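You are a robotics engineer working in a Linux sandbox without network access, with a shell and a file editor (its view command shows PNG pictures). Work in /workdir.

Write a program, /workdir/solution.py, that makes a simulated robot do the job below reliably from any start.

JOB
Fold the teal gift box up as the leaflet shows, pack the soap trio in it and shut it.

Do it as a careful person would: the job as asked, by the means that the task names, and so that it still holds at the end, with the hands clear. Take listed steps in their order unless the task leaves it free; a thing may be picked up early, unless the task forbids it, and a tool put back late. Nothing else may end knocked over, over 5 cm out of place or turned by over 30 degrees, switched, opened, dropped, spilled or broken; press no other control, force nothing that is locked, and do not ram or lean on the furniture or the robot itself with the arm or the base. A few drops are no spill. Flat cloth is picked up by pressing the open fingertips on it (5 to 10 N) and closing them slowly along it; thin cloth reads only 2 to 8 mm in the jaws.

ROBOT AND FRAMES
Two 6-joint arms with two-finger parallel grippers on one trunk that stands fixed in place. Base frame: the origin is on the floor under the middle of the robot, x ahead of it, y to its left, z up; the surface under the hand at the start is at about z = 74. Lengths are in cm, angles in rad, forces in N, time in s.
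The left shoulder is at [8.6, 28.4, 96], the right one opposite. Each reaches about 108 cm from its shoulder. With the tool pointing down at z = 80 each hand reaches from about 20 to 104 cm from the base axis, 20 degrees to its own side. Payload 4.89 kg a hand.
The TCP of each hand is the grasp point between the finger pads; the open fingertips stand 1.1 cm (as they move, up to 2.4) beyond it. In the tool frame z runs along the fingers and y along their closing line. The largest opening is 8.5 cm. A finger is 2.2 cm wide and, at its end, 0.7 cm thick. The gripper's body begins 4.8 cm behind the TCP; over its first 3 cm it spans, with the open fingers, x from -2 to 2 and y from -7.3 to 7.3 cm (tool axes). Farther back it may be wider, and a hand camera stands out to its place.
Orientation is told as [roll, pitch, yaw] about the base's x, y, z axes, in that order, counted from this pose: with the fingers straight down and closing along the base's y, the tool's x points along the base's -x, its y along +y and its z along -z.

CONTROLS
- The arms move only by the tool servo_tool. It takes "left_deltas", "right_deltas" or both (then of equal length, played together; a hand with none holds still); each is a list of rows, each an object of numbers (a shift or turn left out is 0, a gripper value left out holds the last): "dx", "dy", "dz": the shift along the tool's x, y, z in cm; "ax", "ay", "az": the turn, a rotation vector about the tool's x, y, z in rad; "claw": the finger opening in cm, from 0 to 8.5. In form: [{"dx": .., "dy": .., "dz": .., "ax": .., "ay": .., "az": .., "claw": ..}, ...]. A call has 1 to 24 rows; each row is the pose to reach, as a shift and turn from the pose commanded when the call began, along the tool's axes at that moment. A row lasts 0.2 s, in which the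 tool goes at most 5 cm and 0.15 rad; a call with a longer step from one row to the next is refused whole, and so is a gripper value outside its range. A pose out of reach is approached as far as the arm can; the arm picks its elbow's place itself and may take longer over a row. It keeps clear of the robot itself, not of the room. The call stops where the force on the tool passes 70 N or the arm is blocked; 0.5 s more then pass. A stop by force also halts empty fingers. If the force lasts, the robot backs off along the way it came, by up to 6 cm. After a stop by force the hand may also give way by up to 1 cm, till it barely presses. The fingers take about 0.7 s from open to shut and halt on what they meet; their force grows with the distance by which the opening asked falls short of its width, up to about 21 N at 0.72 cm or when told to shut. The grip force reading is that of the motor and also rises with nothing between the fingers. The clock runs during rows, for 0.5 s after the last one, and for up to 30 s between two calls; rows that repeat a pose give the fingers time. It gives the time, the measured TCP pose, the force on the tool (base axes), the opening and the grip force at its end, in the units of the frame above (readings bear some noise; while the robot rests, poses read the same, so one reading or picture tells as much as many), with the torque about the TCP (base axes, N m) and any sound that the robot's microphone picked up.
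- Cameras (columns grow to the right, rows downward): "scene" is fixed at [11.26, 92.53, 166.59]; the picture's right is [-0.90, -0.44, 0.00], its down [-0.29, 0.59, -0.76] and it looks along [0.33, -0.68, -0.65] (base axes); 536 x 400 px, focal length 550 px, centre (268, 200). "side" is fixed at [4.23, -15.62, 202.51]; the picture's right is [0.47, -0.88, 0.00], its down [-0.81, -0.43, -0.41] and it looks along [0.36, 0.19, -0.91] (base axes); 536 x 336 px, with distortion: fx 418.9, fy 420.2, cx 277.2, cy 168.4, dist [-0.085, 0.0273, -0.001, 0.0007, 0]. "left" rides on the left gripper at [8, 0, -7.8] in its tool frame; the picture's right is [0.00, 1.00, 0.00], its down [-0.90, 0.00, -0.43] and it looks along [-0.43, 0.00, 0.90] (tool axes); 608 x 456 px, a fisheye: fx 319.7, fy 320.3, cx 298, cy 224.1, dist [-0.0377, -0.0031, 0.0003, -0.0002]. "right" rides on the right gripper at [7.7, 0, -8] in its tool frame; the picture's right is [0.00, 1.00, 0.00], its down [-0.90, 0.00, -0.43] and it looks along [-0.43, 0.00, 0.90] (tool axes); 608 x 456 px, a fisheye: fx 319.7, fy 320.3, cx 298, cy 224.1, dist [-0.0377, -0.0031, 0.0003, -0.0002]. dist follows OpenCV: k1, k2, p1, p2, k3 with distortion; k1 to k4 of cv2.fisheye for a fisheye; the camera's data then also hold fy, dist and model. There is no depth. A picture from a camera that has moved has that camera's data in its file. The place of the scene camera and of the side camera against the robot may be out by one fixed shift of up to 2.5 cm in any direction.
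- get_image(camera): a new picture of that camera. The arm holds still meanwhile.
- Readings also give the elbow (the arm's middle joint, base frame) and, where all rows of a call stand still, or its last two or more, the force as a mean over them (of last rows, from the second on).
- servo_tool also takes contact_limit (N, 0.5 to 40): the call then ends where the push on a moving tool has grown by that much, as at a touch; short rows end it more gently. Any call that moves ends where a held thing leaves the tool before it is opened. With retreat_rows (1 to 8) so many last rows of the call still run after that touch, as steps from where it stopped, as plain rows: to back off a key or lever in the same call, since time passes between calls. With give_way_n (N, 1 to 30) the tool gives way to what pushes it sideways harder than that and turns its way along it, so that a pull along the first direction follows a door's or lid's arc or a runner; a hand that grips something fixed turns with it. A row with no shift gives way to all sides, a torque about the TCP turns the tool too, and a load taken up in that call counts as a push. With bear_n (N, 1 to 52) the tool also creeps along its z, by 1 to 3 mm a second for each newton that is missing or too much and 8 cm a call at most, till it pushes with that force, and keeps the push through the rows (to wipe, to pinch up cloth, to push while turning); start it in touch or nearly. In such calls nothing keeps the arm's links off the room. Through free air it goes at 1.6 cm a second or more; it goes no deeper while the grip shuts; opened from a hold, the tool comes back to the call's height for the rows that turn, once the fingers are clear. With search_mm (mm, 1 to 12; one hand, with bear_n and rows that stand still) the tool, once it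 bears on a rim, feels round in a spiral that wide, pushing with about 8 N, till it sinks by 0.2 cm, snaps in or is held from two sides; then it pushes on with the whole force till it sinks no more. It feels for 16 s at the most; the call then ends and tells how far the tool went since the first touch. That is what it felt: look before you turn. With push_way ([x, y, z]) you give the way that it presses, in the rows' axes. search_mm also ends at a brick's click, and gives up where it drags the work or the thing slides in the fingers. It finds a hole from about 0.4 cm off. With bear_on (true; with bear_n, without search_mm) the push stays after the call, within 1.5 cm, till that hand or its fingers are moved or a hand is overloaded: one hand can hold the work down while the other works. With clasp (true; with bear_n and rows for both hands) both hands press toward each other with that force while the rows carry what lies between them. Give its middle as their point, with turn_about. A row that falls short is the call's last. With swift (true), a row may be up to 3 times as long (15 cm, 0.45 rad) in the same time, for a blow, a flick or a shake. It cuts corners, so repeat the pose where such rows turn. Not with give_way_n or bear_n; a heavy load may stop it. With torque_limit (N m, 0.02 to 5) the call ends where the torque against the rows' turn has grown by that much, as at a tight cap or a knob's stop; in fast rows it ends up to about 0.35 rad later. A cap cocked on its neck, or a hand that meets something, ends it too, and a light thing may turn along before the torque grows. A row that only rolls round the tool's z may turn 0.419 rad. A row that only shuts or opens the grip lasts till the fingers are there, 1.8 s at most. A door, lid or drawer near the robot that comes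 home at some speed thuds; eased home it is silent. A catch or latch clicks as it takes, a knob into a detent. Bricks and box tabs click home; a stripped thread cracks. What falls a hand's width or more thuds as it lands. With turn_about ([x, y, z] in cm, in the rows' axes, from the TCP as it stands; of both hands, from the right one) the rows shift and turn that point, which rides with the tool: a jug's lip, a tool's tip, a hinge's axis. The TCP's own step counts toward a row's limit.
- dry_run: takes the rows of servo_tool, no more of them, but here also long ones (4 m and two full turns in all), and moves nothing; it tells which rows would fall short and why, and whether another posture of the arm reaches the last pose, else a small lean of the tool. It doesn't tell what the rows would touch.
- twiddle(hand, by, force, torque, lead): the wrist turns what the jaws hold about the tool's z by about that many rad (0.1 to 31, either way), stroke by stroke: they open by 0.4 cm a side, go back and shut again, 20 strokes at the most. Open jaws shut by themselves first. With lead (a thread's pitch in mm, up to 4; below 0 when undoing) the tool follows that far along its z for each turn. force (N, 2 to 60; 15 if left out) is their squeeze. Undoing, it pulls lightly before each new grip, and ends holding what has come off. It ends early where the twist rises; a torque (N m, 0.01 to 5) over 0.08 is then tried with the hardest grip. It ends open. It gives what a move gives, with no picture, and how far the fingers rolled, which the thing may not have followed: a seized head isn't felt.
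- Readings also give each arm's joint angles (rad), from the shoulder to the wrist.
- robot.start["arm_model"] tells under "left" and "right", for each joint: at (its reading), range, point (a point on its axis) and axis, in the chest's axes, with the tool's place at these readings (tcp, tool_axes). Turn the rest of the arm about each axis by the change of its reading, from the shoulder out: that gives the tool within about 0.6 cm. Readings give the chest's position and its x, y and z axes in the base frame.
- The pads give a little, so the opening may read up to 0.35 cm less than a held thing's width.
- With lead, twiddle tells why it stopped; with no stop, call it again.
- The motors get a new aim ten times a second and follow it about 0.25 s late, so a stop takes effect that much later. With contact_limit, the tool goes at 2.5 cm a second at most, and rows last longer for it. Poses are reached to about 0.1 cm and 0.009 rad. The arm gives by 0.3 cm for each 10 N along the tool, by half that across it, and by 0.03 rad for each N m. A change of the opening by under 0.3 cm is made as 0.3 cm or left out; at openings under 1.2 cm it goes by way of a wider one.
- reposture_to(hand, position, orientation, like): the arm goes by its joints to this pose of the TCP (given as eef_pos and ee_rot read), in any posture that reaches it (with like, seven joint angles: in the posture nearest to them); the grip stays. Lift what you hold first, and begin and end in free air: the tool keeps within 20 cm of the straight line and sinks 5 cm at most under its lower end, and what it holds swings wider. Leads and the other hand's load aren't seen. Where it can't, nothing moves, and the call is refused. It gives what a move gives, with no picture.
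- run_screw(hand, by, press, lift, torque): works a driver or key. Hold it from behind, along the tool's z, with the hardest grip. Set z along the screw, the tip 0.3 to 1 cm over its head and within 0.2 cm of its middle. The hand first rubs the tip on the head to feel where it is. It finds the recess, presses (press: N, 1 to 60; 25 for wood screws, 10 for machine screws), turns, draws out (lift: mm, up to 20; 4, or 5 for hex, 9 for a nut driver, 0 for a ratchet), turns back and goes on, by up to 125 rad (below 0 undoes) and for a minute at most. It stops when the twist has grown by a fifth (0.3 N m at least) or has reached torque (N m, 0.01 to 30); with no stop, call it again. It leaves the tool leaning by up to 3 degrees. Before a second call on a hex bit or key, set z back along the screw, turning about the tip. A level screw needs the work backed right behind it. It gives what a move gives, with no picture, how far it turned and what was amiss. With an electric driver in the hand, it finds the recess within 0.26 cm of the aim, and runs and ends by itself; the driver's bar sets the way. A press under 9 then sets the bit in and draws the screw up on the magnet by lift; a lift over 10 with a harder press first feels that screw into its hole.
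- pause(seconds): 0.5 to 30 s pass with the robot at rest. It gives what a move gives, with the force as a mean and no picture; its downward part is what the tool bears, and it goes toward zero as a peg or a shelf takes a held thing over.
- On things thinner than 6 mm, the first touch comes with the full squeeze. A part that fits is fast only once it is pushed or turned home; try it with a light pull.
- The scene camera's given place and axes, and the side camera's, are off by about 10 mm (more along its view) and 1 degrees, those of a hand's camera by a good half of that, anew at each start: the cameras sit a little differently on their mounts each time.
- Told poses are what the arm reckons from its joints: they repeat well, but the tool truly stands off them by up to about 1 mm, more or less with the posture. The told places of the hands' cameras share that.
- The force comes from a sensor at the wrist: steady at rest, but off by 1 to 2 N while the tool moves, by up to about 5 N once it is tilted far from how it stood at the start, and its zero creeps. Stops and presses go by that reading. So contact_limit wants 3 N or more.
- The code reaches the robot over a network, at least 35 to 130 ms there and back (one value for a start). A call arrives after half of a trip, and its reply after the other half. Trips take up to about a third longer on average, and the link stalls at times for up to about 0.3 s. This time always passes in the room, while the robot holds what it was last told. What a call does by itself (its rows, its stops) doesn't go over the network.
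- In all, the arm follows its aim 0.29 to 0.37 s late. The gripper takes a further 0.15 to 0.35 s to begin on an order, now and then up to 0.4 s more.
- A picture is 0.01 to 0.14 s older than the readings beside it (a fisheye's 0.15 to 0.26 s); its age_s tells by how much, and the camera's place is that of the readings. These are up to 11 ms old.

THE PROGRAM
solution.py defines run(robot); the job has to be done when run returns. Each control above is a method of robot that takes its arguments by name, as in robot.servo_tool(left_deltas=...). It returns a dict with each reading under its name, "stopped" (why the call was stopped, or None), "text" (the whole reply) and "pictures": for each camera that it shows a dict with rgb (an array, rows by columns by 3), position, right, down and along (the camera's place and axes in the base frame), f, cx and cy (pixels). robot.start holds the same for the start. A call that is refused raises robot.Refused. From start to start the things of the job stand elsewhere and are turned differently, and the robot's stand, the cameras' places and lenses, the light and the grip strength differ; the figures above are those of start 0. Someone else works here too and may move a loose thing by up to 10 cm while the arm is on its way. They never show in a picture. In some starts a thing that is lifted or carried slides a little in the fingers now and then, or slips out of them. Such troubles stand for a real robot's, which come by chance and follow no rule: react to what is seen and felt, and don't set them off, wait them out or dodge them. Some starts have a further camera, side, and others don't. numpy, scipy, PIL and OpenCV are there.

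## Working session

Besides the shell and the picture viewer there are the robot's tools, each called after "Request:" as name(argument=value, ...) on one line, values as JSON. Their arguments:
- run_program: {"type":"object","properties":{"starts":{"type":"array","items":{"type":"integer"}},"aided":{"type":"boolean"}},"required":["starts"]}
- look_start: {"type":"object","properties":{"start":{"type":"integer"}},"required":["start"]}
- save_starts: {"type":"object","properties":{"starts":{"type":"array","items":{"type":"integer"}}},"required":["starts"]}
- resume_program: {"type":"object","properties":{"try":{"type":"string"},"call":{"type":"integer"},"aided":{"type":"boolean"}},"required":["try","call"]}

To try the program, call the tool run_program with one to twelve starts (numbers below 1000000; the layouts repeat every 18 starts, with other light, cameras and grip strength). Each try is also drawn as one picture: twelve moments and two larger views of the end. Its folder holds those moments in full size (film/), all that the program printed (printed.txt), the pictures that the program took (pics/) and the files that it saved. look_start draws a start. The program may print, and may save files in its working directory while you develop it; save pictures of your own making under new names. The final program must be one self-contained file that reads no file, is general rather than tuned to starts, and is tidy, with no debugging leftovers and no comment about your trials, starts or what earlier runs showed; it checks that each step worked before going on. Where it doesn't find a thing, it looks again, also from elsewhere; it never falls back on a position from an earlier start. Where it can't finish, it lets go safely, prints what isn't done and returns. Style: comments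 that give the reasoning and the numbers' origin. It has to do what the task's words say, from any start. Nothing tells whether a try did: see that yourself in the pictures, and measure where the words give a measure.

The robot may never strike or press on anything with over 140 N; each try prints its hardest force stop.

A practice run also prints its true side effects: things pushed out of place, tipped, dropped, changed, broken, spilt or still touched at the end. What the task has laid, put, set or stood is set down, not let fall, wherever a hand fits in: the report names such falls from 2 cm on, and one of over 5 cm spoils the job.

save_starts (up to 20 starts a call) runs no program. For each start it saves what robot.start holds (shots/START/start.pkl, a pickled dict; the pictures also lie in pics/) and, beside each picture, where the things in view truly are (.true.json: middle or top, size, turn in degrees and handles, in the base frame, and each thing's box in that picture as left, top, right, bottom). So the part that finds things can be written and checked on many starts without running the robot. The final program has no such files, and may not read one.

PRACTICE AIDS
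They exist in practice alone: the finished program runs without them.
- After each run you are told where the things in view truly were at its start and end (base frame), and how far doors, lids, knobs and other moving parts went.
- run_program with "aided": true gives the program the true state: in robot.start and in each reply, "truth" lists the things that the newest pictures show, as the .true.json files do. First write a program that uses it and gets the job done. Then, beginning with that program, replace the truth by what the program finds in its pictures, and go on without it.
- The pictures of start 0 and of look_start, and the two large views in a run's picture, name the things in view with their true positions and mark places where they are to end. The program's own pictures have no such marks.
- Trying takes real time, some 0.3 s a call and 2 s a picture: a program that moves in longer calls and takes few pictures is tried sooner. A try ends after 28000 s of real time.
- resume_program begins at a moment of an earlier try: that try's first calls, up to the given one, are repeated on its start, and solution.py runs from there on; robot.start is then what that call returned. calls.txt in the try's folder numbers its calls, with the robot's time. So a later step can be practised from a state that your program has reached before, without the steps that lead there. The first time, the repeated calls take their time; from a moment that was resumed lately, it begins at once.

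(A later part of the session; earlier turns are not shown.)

```bash
cd /workdir && cat lib.py
```

```text
import math
import numpy as np
from scipy.spatial.transform import Rotation as Ro
np.set_printoptions(suppress=True)
def log(*a):
    with open('log.txt','a') as f: print(*a,file=f)
R0=np.diag([-1.,1,-1])
HANDS=('left','right')
def rot(rpy): return Ro.from_euler('xyz',rpy).as_matrix()@R0
def A(*a): return np.array(a,float)
def unit(v): v=np.array(v,float); return v/np.linalg.norm(v)
def rv(axis,deg): return Ro.from_rotvec(unit(axis)*math.radians(deg)).as_matrix()
def frame(z,y):
    z=unit(z); y=np.array(y,float); y=unit(y-z*(y@z)); return np.column_stack([np.cross(y,z),y,z])
def framex(z,x):
    z=unit(z); x=np.array(x,float); x=unit(x-z*(x@z)); return np.column_stack([x,np.cross(z,x),z])
SHORT={'front wall':'F','back wall':'B','left front ear':'LFe','right front ear':'RFe','left back ear':'LBe','right back ear':'RBe',
 'left outer wall':'Lo','left wall top':'Lt','left inner wall':'Li','right outer wall':'Ro','right wall top':'Rt','right inner wall':'Ri',
 'lid':'lid','left lid wing':'Lw','right lid wing':'Rw','tuck flap':'tuck'}
class Rig:
    def __init__(s,robot):
        s.robot=robot; s.r=robot.start; s.n=0
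        s.p={h:A(*s.r[h+'_eef_pos']) for h in HANDS}
        s.R={h:rot(s.r[h+'_ee_rot']) for h in HANDS}
        s.claw={h:float(min(8.5,s.r[h+'_width'])) for h in HANDS}
        s.O=A(0,0,0); s.M=np.eye(3); s.T={}
        if 'truth' in s.r: s.take_truth(s.r)
    def take_truth(s,r):
        tr=r['truth']; tr=tr['things'] if isinstance(tr,dict) else tr
        s.new={t['name'].replace('teal gift box ',''):t for t in tr}
        s.T.update(s.new)
    def true_frame(s):
        b=s.T['teal gift box']; c=A(*b['centre']); a=math.radians(b['yaw'])
        loc={'front wall':(0,-5.65),'back wall':(0,5.65),'left outer wall':(-9.32,0),'right outer wall':(9.32,0),'teal gift box':(0,0)}
        P=[];Q=[]
        for k,v in loc.items():
            if k in s.new: P.append(v); Q.append(s.new[k].get('pivot',s.new[k]['centre'])[:2])
        if 'back wall' in s.new and abs(s.new['back wall']['now'])<1 and 'tuck flap' in s.new and abs(s.new.get('lid',{'now':9})['now'])<1:
            P.append((0,21.92)); Q.append(s.new['tuck flap']['pivot'][:2])
        P=np.array(P);Q=np.array(Q)
        if len(P)>=3:
            p=P-P.mean(0);q=Q-Q.mean(0)
            a=math.atan2((p[:,0]*q[:,1]-p[:,1]*q[:,0]).sum(),(p*q).sum())
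        s.M=rv((0,0,1),math.degrees(a))
        o=Q.mean(0)-s.M[:2,:2]@P.mean(0) if len(P) else c[:2]
        s.O=A(o[0],o[1],74.0)
    def look(s,tag='',cams=('side',)):
        N={}
        for c in cams:
            r=s.robot.get_image(camera=c); s.n+=1
            if 'truth' in r: s.take_truth(r); N.update(s.new)
        s.new=N
        b=N.get('teal gift box')
        log(f'[{s.n}] LOOK {tag}:',(b['centre'],b['yaw'],b['tilt']) if b else None,' '.join(f"{v}={N[k]['now']:.0f}" for k,v in SHORT.items() if k in N))
        return r
    def meas(s,h): return s.M.T@(A(*s.r[h+'_eef_pos'])-s.O), s.M.T@rot(s.r[h+'_ee_rot'])
    def cmd(s,h): return s.M.T@(s.p[h]-s.O), s.M.T@s.R[h]
    def force(s,h): return s.M.T@A(*s.r[h+'_contact_force'])
    def show(s,tag='',hands=HANDS):
        o=f'[{s.n}] {tag}'
        for h in hands:
            p,R=s.meas(h); c,Rc=s.cmd(h)
            o+=f" | {h[0]} p={p.round(2)} e={(p-c).round(2)} er={np.linalg.norm(Ro.from_matrix(R@Rc.T).as_rotvec()):.3f} F={s.force(h).round(1)} w={s.r[h+'_width']}"
        extra=[l for l in s.r['text'].split('\n') if not l.startswith(('clock','left','right','chest'))]
        log(o,(s.r['stopped'] or '')[:60],[e[:200] for e in extra if not e.startswith('stopped')] or '')
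    def sync(s,h):
        s.p[h]=A(*s.r[h+'_eef_pos']); s.R[h]=rot(s.r[h+'_ee_rot'])
    def play(s,tracks,**kw):
        n=max(len(t) for t in tracks.values())
        for i in range(0,n,24):
            args={};last={}
            for h,t in tracks.items():
                rows=[]
                for k in range(i,min(n,i+24)):
                    p,R,c=t[min(k,len(t)-1)]
                    p=s.O+s.M@p; R=s.M@R
                    d=s.R[h].T@(p-s.p[h]); w=Ro.from_matrix(s.R[h].T@R).as_rotvec()
                    row=dict(zip(('dx','dy','dz','ax','ay','az'),map(float,np.r_[d,w])))
                    if c is not None: row['claw']=float(c); s.claw[h]=c
                    rows.append(row)
                args[h+'_deltas']=rows; last[h]=(p,R)
            s.r=s.robot.servo_tool(**args,**kw); s.n+=1
            for h in tracks: s.p[h],s.R[h]=last[h]
            if s.r['stopped'] or 'bear_n' in kw:
                for h in tracks: s.sync(h)
            if s.r['stopped']: return False
        return True
    def path(s,h,ways,step=3.0,turn=0.12):
        p0,Ra=s.cmd(h); out=[]
        for w in ways:
            p=A(*w[0]); R=w[1] if len(w)>1 and w[1] is not None else Ra; c=w[2] if len(w)>2 else None
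            dv=Ro.from_matrix(R@Ra.T).as_rotvec()
            n=max(1,math.ceil(max(np.linalg.norm(p-p0)/step,np.linalg.norm(dv)/turn)-1e-6))
            for k in range(1,n+1): out.append((p0+(p-p0)*k/n,Ro.from_rotvec(dv*k/n).as_matrix()@Ra,c))
            p0,Ra=p,R
        return out
    def go(s,h,*ways,step=3.0,turn=0.12,**kw):
        return s.play({h:s.path(h,ways,step,turn)},**kw)
    def go2(s,L,Rr,step=3.0,turn=0.12,**kw):
        return s.play({'left':s.path('left',L,step,turn),'right':s.path('right',Rr,step,turn)},**kw)
    def wait(s,t=0.5):
        s.r=s.robot.pause(seconds=t); s.n+=1
def tipz(w): return 2.36-5.657+math.sqrt(5.7**2-(w/2-0.7)**2)
def at(pt,R,loc): return A(*pt)-R@A(*loc)
U,V,Z=np.eye(3)
D=frame((0,0,-1),(-1,0,0))

def tip_pts(w=0):
    t=tipz(w); P=[]
    for sg in (-1,1):
        for x in (-1.1,1.1):
            P+=[(x,sg*w/2,t),(x,sg*(w/2+.4),t-.03),(x,sg*(w/2+1.2),t-.76)]
    return np.array(P)
def low(R,w=0):
    P=tip_pts(w)@R.T; z=P[:,2]; m=z<z.min()+0.02
    return P[m].mean(0)
def hold(g,h,uv,R,n=10,z=0.28,w=0):
    p=A(uv[0],uv[1],z)-low(R,w)
    g.go(h,(p+0.15*Z,R,w),step=1.5)
    g.go(h,(p+0.15*Z,R),(p+0.15*Z,R),bear_n=n,bear_on=True,push_way=[float(x) for x in R.T@-Z])
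def hook(inw,t):
    t=math.radians(t); return frame(-Z*math.cos(t)+inw*math.sin(t),-inw*math.cos(t)-Z*math.sin(t))
def angles(g,thr=.4): return ' '.join(f"{v}={g.new[k]['now']:.0f}" for k,v in SHORT.items() if k in g.new and abs(g.new[k]['now'])>thr)
def scoop(g,h,edge,inw,N,L,angs,flip=1,dbg=None):
    R=framex(-Z,-inw*flip); e=(-1.1*flip,0,2.36); E=A(edge[0],edge[1],0)
    g.go(h,(at(E-inw*.7+4*Z,R,e),R,0),(at(E-inw*.7+.5*Z,R,e),R,0))
    g.go(h,(at(E-inw*.7-.5*Z,R,e),R),step=.1,contact_limit=3)
    p=g.cmd(h)[0]; log('scoop z',p[2].round(2))
    p=p+inw*.7
    g.go(h,(p,R),(p,R),(p,R),(p,R),bear_n=N,push_way=[float(x) for x in R.T@inw],bear_on=True)
    a0=0
    for a in angs:
        t0,t1=math.radians(a0),math.radians(a); tm=(t0+t1)/2
        d=L*(inw*(math.cos(t0)-math.cos(t1))+Z*(math.sin(t1)-math.sin(t0)))
        way=inw*math.cos(tm)-Z*math.sin(tm)
        g.go(h,(g.cmd(h)[0]+d,R),step=.2,bear_n=N,push_way=[float(x) for x in R.T@way],bear_on=True)
        F=-g.force(h); q=g.meas(h)[0]-p
        if dbg: g.take_truth(g.robot.get_image(camera=dbg))
        way=inw*math.cos(t1)-Z*math.sin(t1); up=inw*math.sin(t1)+Z*math.cos(t1)
        log('  a %d adv %.2f dz %.2f C %.1f T %.1f'%(a,q@inw,q[2],F@way,F@up),angles(g) if dbg else '')
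        a0=a
        if F@way<2: break
    g.go(h,(g.cmd(h)[0]-inw*2+Z*1.5,R))

# ---------------- second generation helpers
def tilt(R,**k):
    for a,d in k.items(): R=rv({'u':U,'v':V,'z':Z}[a[0]],d)@R
    return R
def cs(a): return math.cos(math.radians(a)),math.sin(math.radians(a))
def side_of(h): return 1 if h=='right' else -1
def other(h): return 'left' if h=='right' else 'right'
def fl(v): return [float(x) for x in v]
def _sync(s,h):
    R=rot(s.r[h+'_ee_rot']); F=R.T@(A(*s.r[h+'_contact_force'])-s.bias[h])
    s.p[h]=A(*s.r[h+'_eef_pos'])-R@(F*A(.015,.015,.03))
Rig.bias={'left':np.zeros(3),'right':np.zeros(3)}
Rig.sync=_sync
def tare(g,h):
    g.bias[h]=A(*g.r[h+'_contact_force']); g.p[h]=A(*g.r[h+'_eef_pos']); g.R[h]=rot(g.r[h+'_ee_rot'])
def net(g,h): return g.M.T@(A(*g.r[h+'_contact_force'])-g.bias[h])
def bear(g,h,ways,n,way,**kw):
    R=g.cmd(h)[1]; b=-(g.M.T@g.bias[h])@way
    return g.go(h,*ways,bear_n=float(np.clip(n+b,1,52)),push_way=fl(R.T@way),bear_on=True,**kw)
def press(g,h,uv,R,n=30,w=0,z=.28):
    p=A(uv[0],uv[1],z)-low(R,w)
    g.go(h,(p+.6*Z,R,w),(p+.6*Z,R,w),step=2); tare(g,h)
    g.go(h,(p+.05*Z,R),step=.3)
    bear(g,h,[(p+.05*Z,R)]*4,n,-Z)
def rise(g,h,d=3.,way=None):
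    p,R=g.cmd(h); g.go(h,(p+d*(Z if way is None else way),R),step=2); tare(g,h)
def home(g,*hs):
    P={h:[((side_of(h)*22,0,20),D)] for h in hs}
    g.play({h:g.path(h,P[h],4,.14) for h in hs})
    for h in hs: tare(g,h)
def scoop2(g,h,edge,inw,N,L,angs,flip=1,w=0,dbg=None):
    R=framex(-Z,-inw*flip); e=(-1.1*flip,0,tipz(w)); E=A(edge[0],edge[1],0)
    g.go(h,(at(E-inw*.8+6*Z,R,e),R,w),(at(E-inw*.8+.6*Z,R,e),R,w),(at(E-inw*.8+.6*Z,R,e),R,w)); tare(g,h)
    g.go(h,(at(E-inw*.8-.5*Z,R,e),R),step=.1,contact_limit=3)
    p=g.meas(h)[0]; log('scoop z',(p[2]-tipz(w)).round(2),net(g,h).round(1))
    z=p[2]; p=at(E-inw*.1,R,e); p[2]=z-.3
    g.go(h,(p,R),step=.4)
    bear(g,h,[(p,R)]*6,N,inw); p=g.meas(h)[0]; log(' edge at',((p+R@e-E)@inw).round(2),'z',(p[2]-tipz(w)).round(2),net(g,h).round(1))
    a0=0
    for a in angs:
        c0,s0=cs(a0); c1,s1=cs(a); cm,sm=cs((a+a0)/2)
        bear(g,h,[(g.cmd(h)[0]+L*(inw*(c0-c1)+Z*(s1-s0)),R)],N if a0<20 else N*.7,inw*cm-Z*sm,step=.25)
        F=-net(g,h); q=g.meas(h)[0]-p
        if dbg: g.take_truth(g.robot.get_image(camera=dbg)); g.n+=1
        log('  a %d adv %.2f dz %.2f C %.1f T %.1f'%(a,q@inw,q[2],F@(inw*c1-Z*s1),F@(inw*s1+Z*c1)),angles(g) if dbg else '')
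        a0=a
    return R,e,p+R@e
def setframe(g,O,yaw): g.O=A(*O); g.M=rv(Z,yaw)
def park(g,xy):
    t=g.T['soap trio']; c=A(*t['centre'][:2],74); y=(t['yaw']+180)%180-180
    setframe(g,c,y); h='right'
    g.go(h,((0,0,14),D@rv(Z,90),8.5),step=4,turn=.14)
def drag(g,O,yaw,n=8):
    P={h:A(side_of(h)*12,0,.28+tipz(0)) for h in HANDS}
    g.play({h:g.path(h,[(P[h]+10*Z,D,0),(P[h]+.6*Z,D,0),(P[h]+.6*Z,D,0)],4,.14) for h in HANDS})
    for h in HANDS: tare(g,h)
    g.play({h:[(P[h],D,0)]*4 for h in HANDS},bear_n=n); g.show('drag0')
    y0=math.degrees(math.atan2(g.M[1,0],g.M[0,0])); d=g.M.T@(A(*O)-g.O); k=int(max(abs(yaw-y0)/2.5,np.linalg.norm(d)/.8,2))
    P={h:g.cmd(h)[0] for h in HANDS}
    g.play({h:[(rv(Z,(yaw-y0)*f)@P[h]+d*f,rv(Z,(yaw-y0)*f)@D,0) for f in np.arange(1,k+1)/k] for h in HANDS},bear_n=n); g.show('drag1')
    g.play({h:g.path(h,[(g.cmd(h)[0]+8*Z,)]) for h in HANDS})
    for h in HANDS: tare(g,h)
    setframe(g,O,yaw)
DS=tilt(D,z=90)   # camera to the right, fingers closing along v
def grab_soap(g):
    t=g.T['soap trio']; O,M=g.O,g.M; y=(t['yaw']+180)%180-180
    setframe(g,(*t['centre'][:2],74),y); h='right'
    g.go(h,((0,0,14),DS,8.5),((0,0,2.7),DS),step=4,turn=.14)
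    g.go(h,((0,0,2.7),DS,0)); g.show('soap',[h]); g.go(h,((0,0,4),DS),step=1)
    g.O,g.M=O,M
def resume(robot,cams=('side',)):
    g=Rig(robot)
    for h in HANDS: g.sync(h)
    g.look('resume',cams); g.true_frame(); return g
def peek(g,tag,h=None,cam='side'):
    g.take_truth(g.robot.get_image(camera=cam)); g.n+=1
    log(f'[{g.n}]',tag,(g.meas(h)[0].round(2),net(g,h).round(1)) if h else '',angles(g))
TIP=2.36
def lean(yaw,t,d):
    """tool turned by yaw from D (camera direction: 0 front, 90 right), body leaning t deg toward direction d (same scale)"""
    c,s=cs(d); return rv(np.cross(Z,A(s,-c,0)),t)@rv(Z,yaw)@D
def mirror(ways,s):
    if s>0: return ways
    S=np.diag([-1.,1,1]); Y=np.diag([1.,-1,1])
    return [(S@A(*w[0]),S@w[1]@Y)+tuple(w[2:]) for w in ways]
def tipat(pt,R,w=0): return (A(*pt)-R[:,2]*tipz(w),R,w)
def back_push():
    W=[]
    for th,r,t,k in ((40,20.9,20,1.5),(55,20.9,25,2),(70,20.9,25,3),(85,17,25,0),(100,14,25,0),(115,11,25,0),(130,9,20,0),(145,8,10,0),(160,7,0,0),(173,7,0,0)):
        c,s=cs(th); R=lean(0,t,180); n=A(0,s,-c)*.14
        e=(1.1,0,TIP-k); W.append((at(A(0,5.65+r*c,.14+r*s)+n,R,e),R,0,th))
    return W
def front_push():
    W=[]
    for th,r in ((25,5.3),(50,5.3),(75,5.3),(90,4.3),(110,4.3),(130,4.3),(150,4.3),(165,4.3),(177,4.3)):
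        c,s=cs(th); n=A(0,-s,-c)*.14; P=A(2.6,-5.63-r*c,.14+r*s)+n
        if th<90: P[2]=min(P[2]-1.2,3.8)
        W.append((at(P,D,(-1.1,0,TIP)),D,0,th))
    return W
def ear_push(sv):
    W=[]
    for ph,du,dv in ((0,3.7,-2.6),(0,3.7,-1.3),(35,3.8,.5),(65,2.9,2.3),(90,1.4,3.2),(120,-.5,3.6),(150,-2.3,3.2),(170,-3.4,1.9),(178,-3.6,1.0)):
        if sv<0: R=D
        else: R=lean(np.interp(ph,(0,90,180),(130,85,0)),np.interp(ph,(0,90,180),(35,30,22)),np.interp(ph,(0,90,180),(130,85,0)))
        W.append(tipat((8.99+du,sv*(5.64-dv),1.9),R)+(ph,))
    return W
def hold_at(g,h,uv,R,n=35,w=0,via=None):
    p=A(*uv,.28)-low(R,w)
    g.go(h,(p+7*Z,R,w),step=4,turn=.14); press(g,h,uv,R,n,w)
def do_tuck(g,dbg=None):
    h='right'
    hold_at(g,"left",(-3,16),lean(0,45,-75),45); g.show('hold',['left'])
    g.go(h,((16,26,12),D,0),step=4,turn=.14)
    R,e,E=scoop3(g,h,(0,26.55),-V,20,4.6,flip=-1)
    v0=E[1]-4.63
    g.go(h,(at((0,v0+1.8,3.1),R,e),R),(at((0,v0-.9,3.1),R,e),R),step=.7); peek(g,'tuck',h)
    g.go(h,((0,v0+5,7),R),((12,24,14),R)); peek(g,'tuck rest',h)
    return v0
def do_lift(g,v0):
    h='right'
    rise(g,'left',5); hold_at(g,'left',(-2,-2),lean(0,45,-70),35); g.show('hold',['left'])
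    P=A(0,v0,3.1)
    g.go(h,(P+9*Z+.4*V,DS,8.5),(P+.4*V,DS),step=3,turn=.14); tare(g,h)
    g.go(h,(P+.2*V,DS,6),(P+.1*V,DS,4),(P,DS,2),(P,DS,0),(P,DS,0),(P,DS,0)); g.show('pinched',[h]); peek(g,'pinched',h)
    C=A(0,v0-16.27,.14); loc=(0,0,2.96)
    for th in (10,20,35,50,70,85,100):
        c,s=cs(th); R=tilt(DS,u=max(0,th-85)); r=16.27+.1+th*.003
        g.go(h,(at(C+r*A(0,c,s),R,loc),R),step=1); peek(g,'lift%d'%th,h)
    g.wait(5)
    c,s=cs(70); g.go(h,(at(C+16.4*A(0,c,s),DS,loc),DS),step=1); p=g.cmd(h)[0]
    g.go(h,(p,DS,8.5),(p,DS,8.5),(p+7*Z,DS)); peek(g,'let go',h)
def scoop3(g,h,edge,inw,N,L,flip=1,w=0,top=48):
    R=framex(-Z,-inw*flip); e=(-1.1*flip,0,tipz(w)); E=A(edge[0],edge[1],0); z=None
    for k in range(3):
        g.go(h,(at(E-inw*.8+(6 if k==0 else 4)*Z,R,e),R,w),(at(E-inw*.8+.5*Z,R,e),R,w),(at(E-inw*.8+.5*Z,R,e),R,w),turn=.14); tare(g,h)
        if z is None:
            g.go(h,(at(E-inw*.8-.5*Z,R,e),R),step=.1,contact_limit=3); z=g.meas(h)[0][2]
        p=at(E-inw*.8,R,e); p[2]=z-.3
        g.go(h,(p,R),(p+.7*inw,R),step=.4); p=p+.7*inw
        bear(g,h,[(p,R)]*5,N,inw); p=g.meas(h)[0]; log(' edge at',((p+R@e-E)@inw).round(2),'z',round(z-tipz(w),2),(p[2]-tipz(w)).round(2),net(g,h).round(1))
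        a0=0; ok=True
        for a in (16,32,top):
            c0,s0=cs(a0); c1,s1=cs(a); cm,sm=cs((a+a0)/2)
            bear(g,h,[(g.cmd(h)[0]+L*(inw*(c0-c1)+Z*(s1-s0))+Z*(.2 if a0==0 else 0),R)],N if a<40 else .8*N,inw*cm-Z*sm,step=.35)
            F=-net(g,h); q=g.meas(h)[0]-p
            log('  a %d adv %.2f dz %.2f C %.1f T %.1f'%(a,q@inw,q[2],F@(inw*c1-Z*s1),F@(inw*s1+Z*c1))); a0=a
< truncated lines 291-322 >
...),slice(7,9)):
        g.go(h,*W[k],step=.8); peek(g,'front',h)
    g.wait(t); peek(g,'held',h)
    g.go(h,*W[::-1][1:6],step=1.5); g.go(h,(g.cmd(h)[0]+A(0,-3,2),),((14,-10,12),D),step=3); peek(g,'front rest',h)
def lidpose(C,th,dr=.25):
    c,s=cs(th); R=tilt(DS,u=max(0,th-85)*.5)
    return (at(C+(16.27+dr)*A(0,c,s),R,(0,0,2.96)),R)
def do_lift(g,v0):
    h='right'
    rise(g,'left',5); hold_at(g,'left',(-2,-2),lean(0,45,-75),35)
    P=A(0,v0,3.1)
    g.go(h,(P+9*Z+.4*V,DS,8.5),(P+.4*V,DS),step=3,turn=.14); tare(g,h)
    g.go(h,(P+.2*V,DS,6),(P+.1*V,DS,4),(P,DS,2),(P,DS,0),(P,DS,0),(P,DS,0)); g.show('pinched',[h])
    C=A(0,v0-16.27,.14)
    g.go(h,*[lidpose(C,th) for th in range(5,91,5)],step=1.5); peek(g,'lift',h)
    g.go(h,*[lidpose(C,th,.1) for th in range(80,45,-10)],step=3); peek(g,'neutral',h)
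    rise(g,'left',3); g.go('left',((-14,-2,8),)); side_hold(g,'left'); peek(g,'side hold',h)
    g.go(h,*[lidpose(C,th) for th in range(55,121,5)],step=1.5); peek(g,'120',h)
    g.go(h,*[lidpose(C,th) for th in (125,130,135,140,143)],step=1.5); peek(g,'143',h)
    g.wait(5); peek(g,'held',h)
    g.go(h,*[lidpose(C,th,.1) for th in range(135,74,-10)],step=3); p,R=g.cmd(h)
    g.go(h,(p,R,8.5),(p,R,8.5),(p+7*Z,R)); peek(g,'let go',h)
    p,R=g.cmd('left'); bear(g,'left',[(p,R)]*2,10,-Z); p=g.cmd('left')[0]
    bear(g,'left',[(p+10*V,R)],10,-Z,step=1.5); rise(g,'left',4)
    g.go(h,((16,-2,27),DS,0),((16,-8,22),D,0),step=4,turn=.14)
    g.look('dragged',('side','right')); g.true_frame()
def scoop4(g,h,edge,inw,N,L,R,top=48):
    """R: tool with a vertical side face toward inw"""
    e=R.T@low(R); e[0]=1.1*np.sign(R[:,0]@inw); E=A(edge[0],edge[1],0); z=None
    for k in range(3):
        g.go(h,(at(E-inw*.8+(6 if k==0 else 4)*Z,R,e),R,0),(at(E-inw*.8+.5*Z,R,e),R),(at(E-inw*.8+.5*Z,R,e),R),turn=.14); tare(g,h)
        if z is None:
            g.go(h,(at(E-inw*.8-.5*Z,R,e),R),step=.1,contact_limit=3); z=g.meas(h)[0][2]
        p=at(E-inw*.8,R,e); p[2]=z-.3
        g.go(h,(p,R),(p+.7*inw,R),step=.4); p=p+.7*inw
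        bear(g,h,[(p,R)]*5,N,inw); p=g.meas(h)[0]; log(' edge at',((p+R@e-E)@inw).round(2),'z',round(z+(R@e)[2],2),(p+R@e)[2].round(2),net(g,h).round(1))
        a0=0; ok=True
        for a in (16,32,top):
            c0,s0=cs(a0); c1,s1=cs(a); cm,sm=cs((a+a0)/2)
            bear(g,h,[(g.cmd(h)[0]+L*(inw*(c0-c1)+Z*(s1-s0))+Z*(.1 if a0==0 else 0),R)],N if a<40 else .8*N,inw*cm-Z*sm,step=.35)
            F=-net(g,h); q=g.meas(h)[0]-p
            log('  a %d adv %.2f dz %.2f C %.1f T %.1f'%(a,q@inw,q[2],F@(inw*c1-Z*s1),F@(inw*s1+Z*c1))); a0=a
            if F@inw<2: ok=False; break
        if ok: return e,p+R@e
        g.go(h,(g.cmd(h)[0]+2*Z,R)); N+=3
    raise RuntimeError('scoop')
RF=lean(0,20,90); HF=lean(0,42,-90); HFP=(.5,1.5)
def front_ways(v0,e):
    W=[]
    for th,r in ((70,3.2),(90,3.6),(110,4.0),(125,4.2),(135,4.2),(143,4.2)):
        c,s=cs(th); W.append((at(A(2.7,v0-r*c-.14*s,.14+r*s-.14*c)+(V*-.6 if th==70 else 0),RF,e),RF,0,th))
    return W
def do_front(g):
    h='right'
    hold_at(g,'left',HFP,HF,45); g.show('hold',['left'])
    g.go(h,((10,-13,10),RF,0),step=4,turn=.14)
    e,E=scoop4(g,h,(2.7,-10.93),V,21,5.3,RF)
    W=ways(front_ways(E[1]+5.3,e))
    g.go(h,*W[:3],step=.7); peek(g,'front',h)
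    g.go(h,*W[3:],step=.7); peek(g,'front',h); g.wait(5); peek(g,'held',h)
    g.go(h,*W[::-1][1:],step=1.5); g.go(h,((4,-12,7),),((14,-12,12),)); peek(g,'front rest',h)
def scoop5(g,h,edge,inw,N,L,R,w=0,top=44):
    """R: tool with a vertical side face toward inw"""
    e=R.T@low(R,w); e[0]=1.1*np.sign(R[:,0]@inw); E=A(edge[0],edge[1],0)
    g.go(h,(at(E-inw*.8+6*Z,R,e),R,w),(at(E-inw*.8+.5*Z,R,e),R),(at(E-inw*.8+.5*Z,R,e),R),turn=.14); tare(g,h)
    g.go(h,(at(E-inw*.8-.5*Z,R,e),R),step=.1,contact_limit=3); z=g.meas(h)[0][2]
    p=at(E-inw*.8,R,e); p[2]=z-.3
    g.go(h,(p,R),(p+.7*inw,R),step=.4); p=p+.7*inw
    bear(g,h,[(p,R)]*5,N,inw); p=g.meas(h)[0]; log(' edge at',((p+R@e-E)@inw).round(2),'z',round(z+(R@e)[2],2),(p+R@e)[2].round(2),net(g,h).round(1))
    p0=p+inw*.015*N
    g.go(h,*[(p0+L*(inw*(1-cs(a)[0])+Z*cs(a)[1])+inw*.004*a,R) for a in range(4,top+1,4)],step=.5)
    log('  scooped',(g.meas(h)[0]-p).round(2),net(g,h).round(1))
    return e,p+R@e
def do_front(g):
    h='right'
    g.go(h,((10,-13,10),RF,0),step=4,turn=.14)
    e,E=scoop5(g,h,(2.7,-10.93),V,20,5.3,RF)
    W=ways(front_ways(E[1]+5.3,e))
    g.go(h,*W[:3],step=.7); peek(g,'front',h)
    g.go(h,*W[3:],step=.7); peek(g,'front',h); g.wait(5); peek(g,'held',h)
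    g.go(h,*W[::-1][1:],step=1.5); g.go(h,((4,-12,7),),((14,-12,12),)); peek(g,'front rest',h)
def HS(h): s=side_of(h); return lean(90*s,35,90*s)
def floor_hold(g,h,n=30,u=2):
    s=side_of(h); R=HS(h); p=A(u*s,0,.28)-low(R)
    g.go(h,(p-R[:,2]*14+2*Z,R,0),(p-R[:,2]*4+2*Z,R),step=4,turn=.14); press(g,h,(u*s,0),R,n)
def floor_leave(g,h):
    p,R=g.cmd(h); g.go(h,(p+2*Z,R),(p-R[:,2]*12+4*Z,R),step=4); tare(g,h)
def ear_ways(sv,wall,top=170):
    """right-hand side; finger tip round the ear's hinge"""
    W=[]; z=1.9; H=A(8.99,sv*(5.64+(z+.5)*cs(wall)[0]/cs(wall)[1]),z)
    for ph in (-25,0,30,60,90,120,145,top):
        c,s=cs(ph); r=np.interp(ph,(0,60,120),(4.1,3.6,3.4)); d=A(c,-sv*s,0); n=A(s,sv*c,0)
        f=lambda *v:np.interp(ph,(0,90,170),v)
        R=D if sv<0 else lean(f(120,80,0),f(45,33,22),f(120,80,0))
        off=1.1*abs(R[:,0]@n)+1.2*abs(R[:,1]@n)+.14
        W.append(tipat(H+r*d+off*n,R)+(ph,))
    return W
def do_ear(g,h,sv,wall):
    s=side_of(h); W=mirror(ways(ear_ways(sv,wall)),s); p,R,_=W[0]
    g.go(h,(p-R[:,2]*9+A(s*2,0,0),R,0),W[0],step=4,turn=.14); tare(g,h)
    g.go(h,*W[1:5],step=1.2); peek(g,'ear 90',h,other(h))
    g.go(h,*W[5:],step=1.2); peek(g,'ear top',h,other(h)); g.wait(3)
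    p,R,_=W[-1]; q=p+A(-s*1.5,-sv*2.6,0)
    g.go(h,(q,R),(q-R[:,2]*8,R),(q-R[:,2]*8+A(s*10,0,1),R),step=3); peek(g,'ear rest',h,other(h))
def lead(u,z,w,R=D):
    """right hand, closing along u: the inner finger's pad at u, tips at z"""
    return (A(u+w/2,0,z+tipz(w)),R,w)
def side_ways():
    W=[tipat((14.5,0,9),DS),tipat((11.8,0,9),DS),tipat((11.8,0,9),D),lead(11.8,9,6)]
    W+=[lead(u,z,6) for u,z in ((9.5,9.2),(7.5,8.9),(6,7.6),(5,5.9),(4.9,4.4))]
    W+=[lead(5.1,3.6,4.6),lead(5.4,2.2,4.2),lead(6.2,1.2,3.3),lead(7.4,.9,2.1),lead(8.5,.9,.95)]
    return W
def do_side(g,h):
    s=side_of(h); R=mirror([(Z,DS)],s)[0][1]
    g.go(h,((s*24,0,14),R,0),step=4,turn=.14)
    e,E=scoop5(g,h,(s*20.35,0),-U*s,11,11.03,R,top=48); peek(g,'scooped',h,other(h))
    for k,w in enumerate(mirror(side_ways(),s)):
        g.go(h,w,step=.8); peek(g,'side %d'%k,h,other(h)); g.show('',[h])
HF=lean(0,42,-100); HB=lean(0,40,-80); HBP=(-3.5,-2); HP=lean(-90,28,-135); H1=lean(-40,26,-70)
def front_ways(v0,e):
    W=[]
    for th,r in ((70,3.2),(90,3.6),(110,4.0),(125,4.2),(135,4.2),(143,4.2),(150,4.2),(155,4.2)):
        c,s=cs(th); W.append((at(A(2.7,v0-r*c-.14*s,.14+r*s-.14*c)+(V*-.6 if th==70 else 0),RF,e),RF,0,th))
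    return W
def do_front(g):
    h='right'
    hold_at(g,'left',(0,3),HF,45)
    g.go(h,((10,-13,10),RF,0),step=4,turn=.14)
    e,E=scoop5(g,h,(2.7,-10.93),V,20,5.3,RF)
    W=ways(front_ways(E[1]+5.3,e))
    g.go(h,*W,step=.7); peek(g,'front',h); g.wait(10); peek(g,'held',h)
    g.go(h,*W[::-1][1:],step=1.5); g.go(h,((4,-12,7),),((16,-10,14),)); peek(g,'front rest',h)
    rise(g,'left',8)
def do_tuck(g):
    h='right'; R=D
    hold_at(g,"left",(-3,16),lean(0,45,-75),45)
    g.go(h,((16,22,14),D,0),step=4,turn=.14)
    e,E=scoop5(g,h,(0,26.55),-V,20,4.63,R)
    v0=E[1]-4.63
    g.go(h,(at((0,v0+1.8,3.1),R,e),R),(at((0,v0-1.3,3.1),R,e),R),step=.7); peek(g,'tuck',h); g.wait(3)
    g.go(h,((0,v0+5,7),R),((12,24,14),R)); peek(g,'tuck rest',h)
    return v0
def backpress(C,th,r=4.3,up=0):
    c,s=cs(th); return (C+A(-3,r*c+.14*s,r*s-.14*c+up)-low(HP),HP,0)
def do_lift(g,v0):
    h='right'
    rise(g,'left',9); hold_at(g,'left',HBP,HB,35)
    P=A(0,v0,3.1)
    g.go(h,(P+9*Z+.4*V,DS,8.5),(P+.4*V,DS),step=3,turn=.14); tare(g,h)
    g.go(h,(P+.2*V,DS,6),(P+.1*V,DS,4),(P,DS,2),(P,DS,0),(P,DS,0),(P,DS,0)); g.show('pinched',[h])
    C=A(0,v0-16.27,.14)
    g.go(h,*[lidpose(C,th) for th in range(5,116,5)],step=1.5); peek(g,'lift',h)
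    p,R=g.cmd('left'); g.go('left',(p+A(-1,0,4),R),(p+A(-14,-2,12),R),step=2); peek(g,'free',h)
    g.go2([((-22,4,14),HP,0)],[lidpose(C,th) for th in (120,125,130,135)],step=2); peek(g,'135',h)
    g.look('',('side','left')); log(g.M.T@(A(*g.new['teal gift box']['centre'])-g.O))
    g.go('left',(backpress(C,135)[0]+A(-6,5,8),HP),backpress(C,135,up=1.5)); tare(g,'left')
    g.go('left',backpress(C,133),step=.5); peek(g,'touch','left')
    for th in (140,146,152):
        g.go2([backpress(C,th+(th-138)*.7)],[lidpose(C,th-3,.1)],step=99); peek(g,str(th),'left'); g.show()
    g.wait(10); peek(g,'held','left')
    g.go2([backpress(C,135)],[lidpose(C,135,.1)],step=99)
    g.go('left',backpress(C,135,up=2),(backpress(C,135)[0]+A(-8,6,9),HP),((-24,4,16),)); peek(g,'left off',h)
    g.go(h,*[lidpose(C,th,.1) for th in range(130,89,-10)],step=3); p,R=g.cmd(h); peek(g,'90',h)
    g.go(h,(p,R,8.5),(p,R,8.5),(p+7*Z,R),(p+7*Z+20*U,R)); peek(g,'let go',h)
HB=lean(0,35,-80); HBP=(-3,-2)
def do_lift(g,v0):
    h='right'
    rise(g,'left',9); hold_at(g,'left',HBP,HB,35)
    P=A(0,v0,3.1)
    g.go(h,(P+9*Z+.4*V,DS,8.5),(P+.4*V,DS),step=3,turn=.14); tare(g,h)
    g.go(h,(P+.2*V,DS,6),(P+.1*V,DS,4),(P,DS,2),(P,DS,0),(P,DS,0),(P,DS,0)); g.show('pinched',[h])
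    C=A(0,v0-16.27,.14)
    g.go(h,*[lidpose(C,th) for th in range(5,86,5)],step=1.5); peek(g,'lift',h); g.wait(3)
    g.go(h,*[lidpose(C,th,.1) for th in range(75,44,-10)],step=3); peek(g,'neutral',h)
    rise(g,'left',7); g.go('left',((-15,-2,10),)); side_hold(g,'left',40); peek(g,'side hold',h)
    g.go(h,*[lidpose(C,th) for th in range(50,131,5)],lidpose(C,135,0),step=1.5); peek(g,'135',h)
    rise(g,'left',6); peek(g,'free',h)
    g.go('left',((-18,6,13),HP,0),turn=.14)
    g.look('',('side','left')); log(g.M.T@(A(*g.new['teal gift box']['centre'])-g.O))
    g.go('left',(backpress(C,135)[0]+A(-6,5,8),HP),backpress(C,135,up=1.5)); tare(g,'left')
    g.go('left',backpress(C,133),step=.5); peek(g,'touch','left')
    for th in (140,146,152):
        g.go2([backpress(C,th+(th-138)*.7)],[lidpose(C,th-3,.1)],step=99); peek(g,str(th),'left'); g.show()
    g.wait(10); peek(g,'held','left')
    g.go2([backpress(C,135)],[lidpose(C,135,.1)],step=99)
    g.go('left',backpress(C,135,up=2),(backpress(C,135)[0]+A(-8,6,9),HP),((-24,4,16),)); peek(g,'left off',h)
    g.go(h,*[lidpose(C,th,.1) for th in range(130,89,-10)],step=3); p,R=g.cmd(h); peek(g,'90',h)
    g.go(h,(p,R,8.5),(p,R,8.5),(p+7*Z,R),(p+7*Z+20*U,R)); peek(g,'let go',h)
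def scoop5(g,h,edge,inw,N,L,R,w=0,top=44):
    """R: tool with a vertical side face toward inw"""
    e=R.T@low(R,w); e[0]=1.1*np.sign(R[:,0]@inw); E=A(edge[0],edge[1],0); z=None
    for k in range(3):
        p=at(E-inw*.8,R,e)
        g.go(h,(p+6*Z,R,w),(p+.5*Z,R),(p+.5*Z,R),turn=.14); tare(g,h)
        if z is None:
            g.go(h,(p-.5*Z,R),step=.1,contact_limit=3); z=g.meas(h)[0][2]+.03*net(g,h)[2]*0
        p[2]=z-.12
        g.go(h,(p,R),(p+.7*inw,R),step=.3); p=p+.7*inw
        for i in range(8):
            F=net(g,h); C=-F@inw-.4*max(F[2],0)
            log('   step',((g.meas(h)[0]+R@e-E)@inw).round(2),F.round(1))
            if C>N-2: break
            p=p+inw*min(.35,max(.06,(N-C)*.025)); g.go(h,(p,R))
        q=g.meas(h)[0]; p[2]=z
        g.go(h,*[(p+L*(inw*(1-cs(a)[0])+Z*cs(a)[1])+inw*min(.1,.008*a),R) for a in range(4,top+1,4)],step=.5)
        log('  scooped',(g.meas(h)[0]-q).round(2),net(g,h).round(1),'z',round(z+(R@e)[2],2))
        if -net(g,h)@inw>2: return e,q+R@e
        g.go(h,(g.cmd(h)[0]+2*Z,R)); N+=3
    raise RuntimeError('scoop')
def ear_ways(sv,top=160):
    W=[]; z=1.6; H=A(8.99,sv*5.7,z)
    for ph in (-50,-20,10,40,70,100,130,top):
        c,s=cs(ph); r=np.interp(ph,(0,60,120),(3.9,3.6,3.4)); d=A(c,-sv*s,0); n=A(s,sv*c,0)
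        f=lambda *v:np.interp(ph,(0,90,170),v)
        R=D if sv<0 else lean(f(120,75,0),f(42,35,25),f(120,75,0))
        off=1.1*abs(R[:,0]@n)+1.2*abs(R[:,1]@n)+.14
        W.append(tipat(H+r*d+off*n,R)+(ph,))
    return W
def do_ear(g,h,sv):
    s=side_of(h); W=mirror(ways(ear_ways(sv)),s); p,R,_=W[0]
    g.go(h,(p-R[:,2]*9+A(s*2,sv*2,0),R,0),(p+A(0,sv*.7,0),R),step=4,turn=.14); tare(g,h)
    g.go(h,*W,step=1.2); peek(g,'ear top',h,other(h)); g.wait(3)
    p,R,_=W[-1]; q=p+A(-s*1.5,-sv*2.2,0)
    g.go(h,(q,R),(q-R[:,2]*8,R),(q-R[:,2]*8+A(s*13,0,1),R),step=3); peek(g,'ear rest',h,other(h))
def nudge(g,h='right'):
    P=A(3,-5.77-1.1-4.2/math.tan(math.radians(89)),4.2)
    g.go(h,tipat(P+A(0,-3,6),D),tipat(P-3*V,D),turn=.14); g.go(h,tipat(P,D),step=.6); g.go(h,tipat(P-2*V,D),tipat(P+A(14,-2,6),D))
    R=lean(135,40,135); P=A(6,5.79+11/math.tan(math.radians(88)),11); e=tip_pts()[np.argmin(tip_pts()@R.T@V)]
    g.go(h,(at(P+A(13,5,2),R,e),R),(at(P+5*V,R,e),R),turn=.14); g.go(h,(at(P,R,e),R),step=.8); g.go(h,(at(P+3*V,R,e),R),(at(P+A(14,3,2),R,e),R))
    peek(g,'nudged',h,other(h))
def lead(u,z,w,R=D):
    return (A(u+w/2,-1.2,z+tipz(w)),R,w)
def side_ways():
    W=[tipat((14.5,-1.2,9),DS),tipat((13,-1.2,9.2),D),lead(13,9.2,6)]
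    W+=[lead(u,z,6) for u,z in ((9.5,9.4),(7.5,9),(6,7.6),(5,5.9),(4.9,4.4))]
    W+=[lead(5.1,3.6,4.6),lead(5.4,2.2,4.2),lead(6.2,1.2,3.3),lead(7.4,.9,2.1),lead(8.5,.9,.95)]
    return W
def do_side(g,h,cam=None):
    s=side_of(h); R=mirror([(Z,DS)],s)[0][1]; cam=cam or other(h)
    g.go(h,((s*24,0,14),R,0),step=4,turn=.14)
    e,E=scoop5(g,h,(s*20.35,0),-U*s,10,11.03,R,top=48); peek(g,'scooped',h,cam)
    for k,w in enumerate(mirror(side_ways(),s)):
        g.go(h,w,step=.8); peek(g,'side %d w=%s %s'%(k,g.r[h+'_width'],[l for l in g.r['text'].split('\n') if 'sound' in l or 'click' in l]),h,cam)
def side_ways():
    f=lambda u,z,R=DS:tipat((u+1.1,-1.2,z),R)
    W=[f(17.2,3.3),f(15.3,5.6),f(13,7.4),f(11.2,8.5),f(11.4,8.5,D),lead(12.5,8.6,6)]
    W+=[lead(u,z,6) for u,z in ((9.5,9),(7.5,8.7),(6,7.5),(5,5.9),(4.9,4.4))]
    W+=[lead(5.1,3.6,4.6),lead(5.4,2.2,4.2),lead(6.2,1.2,3.3),lead(7.4,.9,2.1),lead(8.5,.9,.95)]
    return W
def do_side(g,h,cam=None):
    s=side_of(h); R=mirror([(Z,DS)],s)[0][1]; cam=cam or other(h)
    g.go(h,((s*24,0,14),R,0),step=4,turn=.14)
    e,E=scoop5(g,h,(s*20.42,-.3),-U*s,14,5.4,R); peek(g,'scooped',h,cam)
    for k,w in enumerate(mirror(side_ways(),s)):
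        g.go(h,w,step=.8); peek(g,'side %d w=%s %s'%(k,g.r[h+'_width'],[l for l in g.r['text'].split('\n') if 'sound' in l or 'click' in l]),h,cam)
def side_ways():
    f=lambda u,z,R=DS:tipat((u+1.1,-1.2,z),R)
    W=[f(17.2,3.3),f(15.3,5.6),f(13,7.2),f(13,7.2,D),lead(14.2,7,6)]
    W+=[lead(u,z,6) for u,z in ((11.5,6.6),(10,6.3),(9.2,5.7),(8.7,4.9),(8,4.9),(7,5),(5.3,4.6))]
    W+=[lead(5.1,3.6,4.6),lead(5.4,2.2,4.2),lead(6.2,1.2,3.3),lead(7.4,.9,2.1),lead(8.2,.9,1.3),lead(8.7,.9,.6)]
    return W
```

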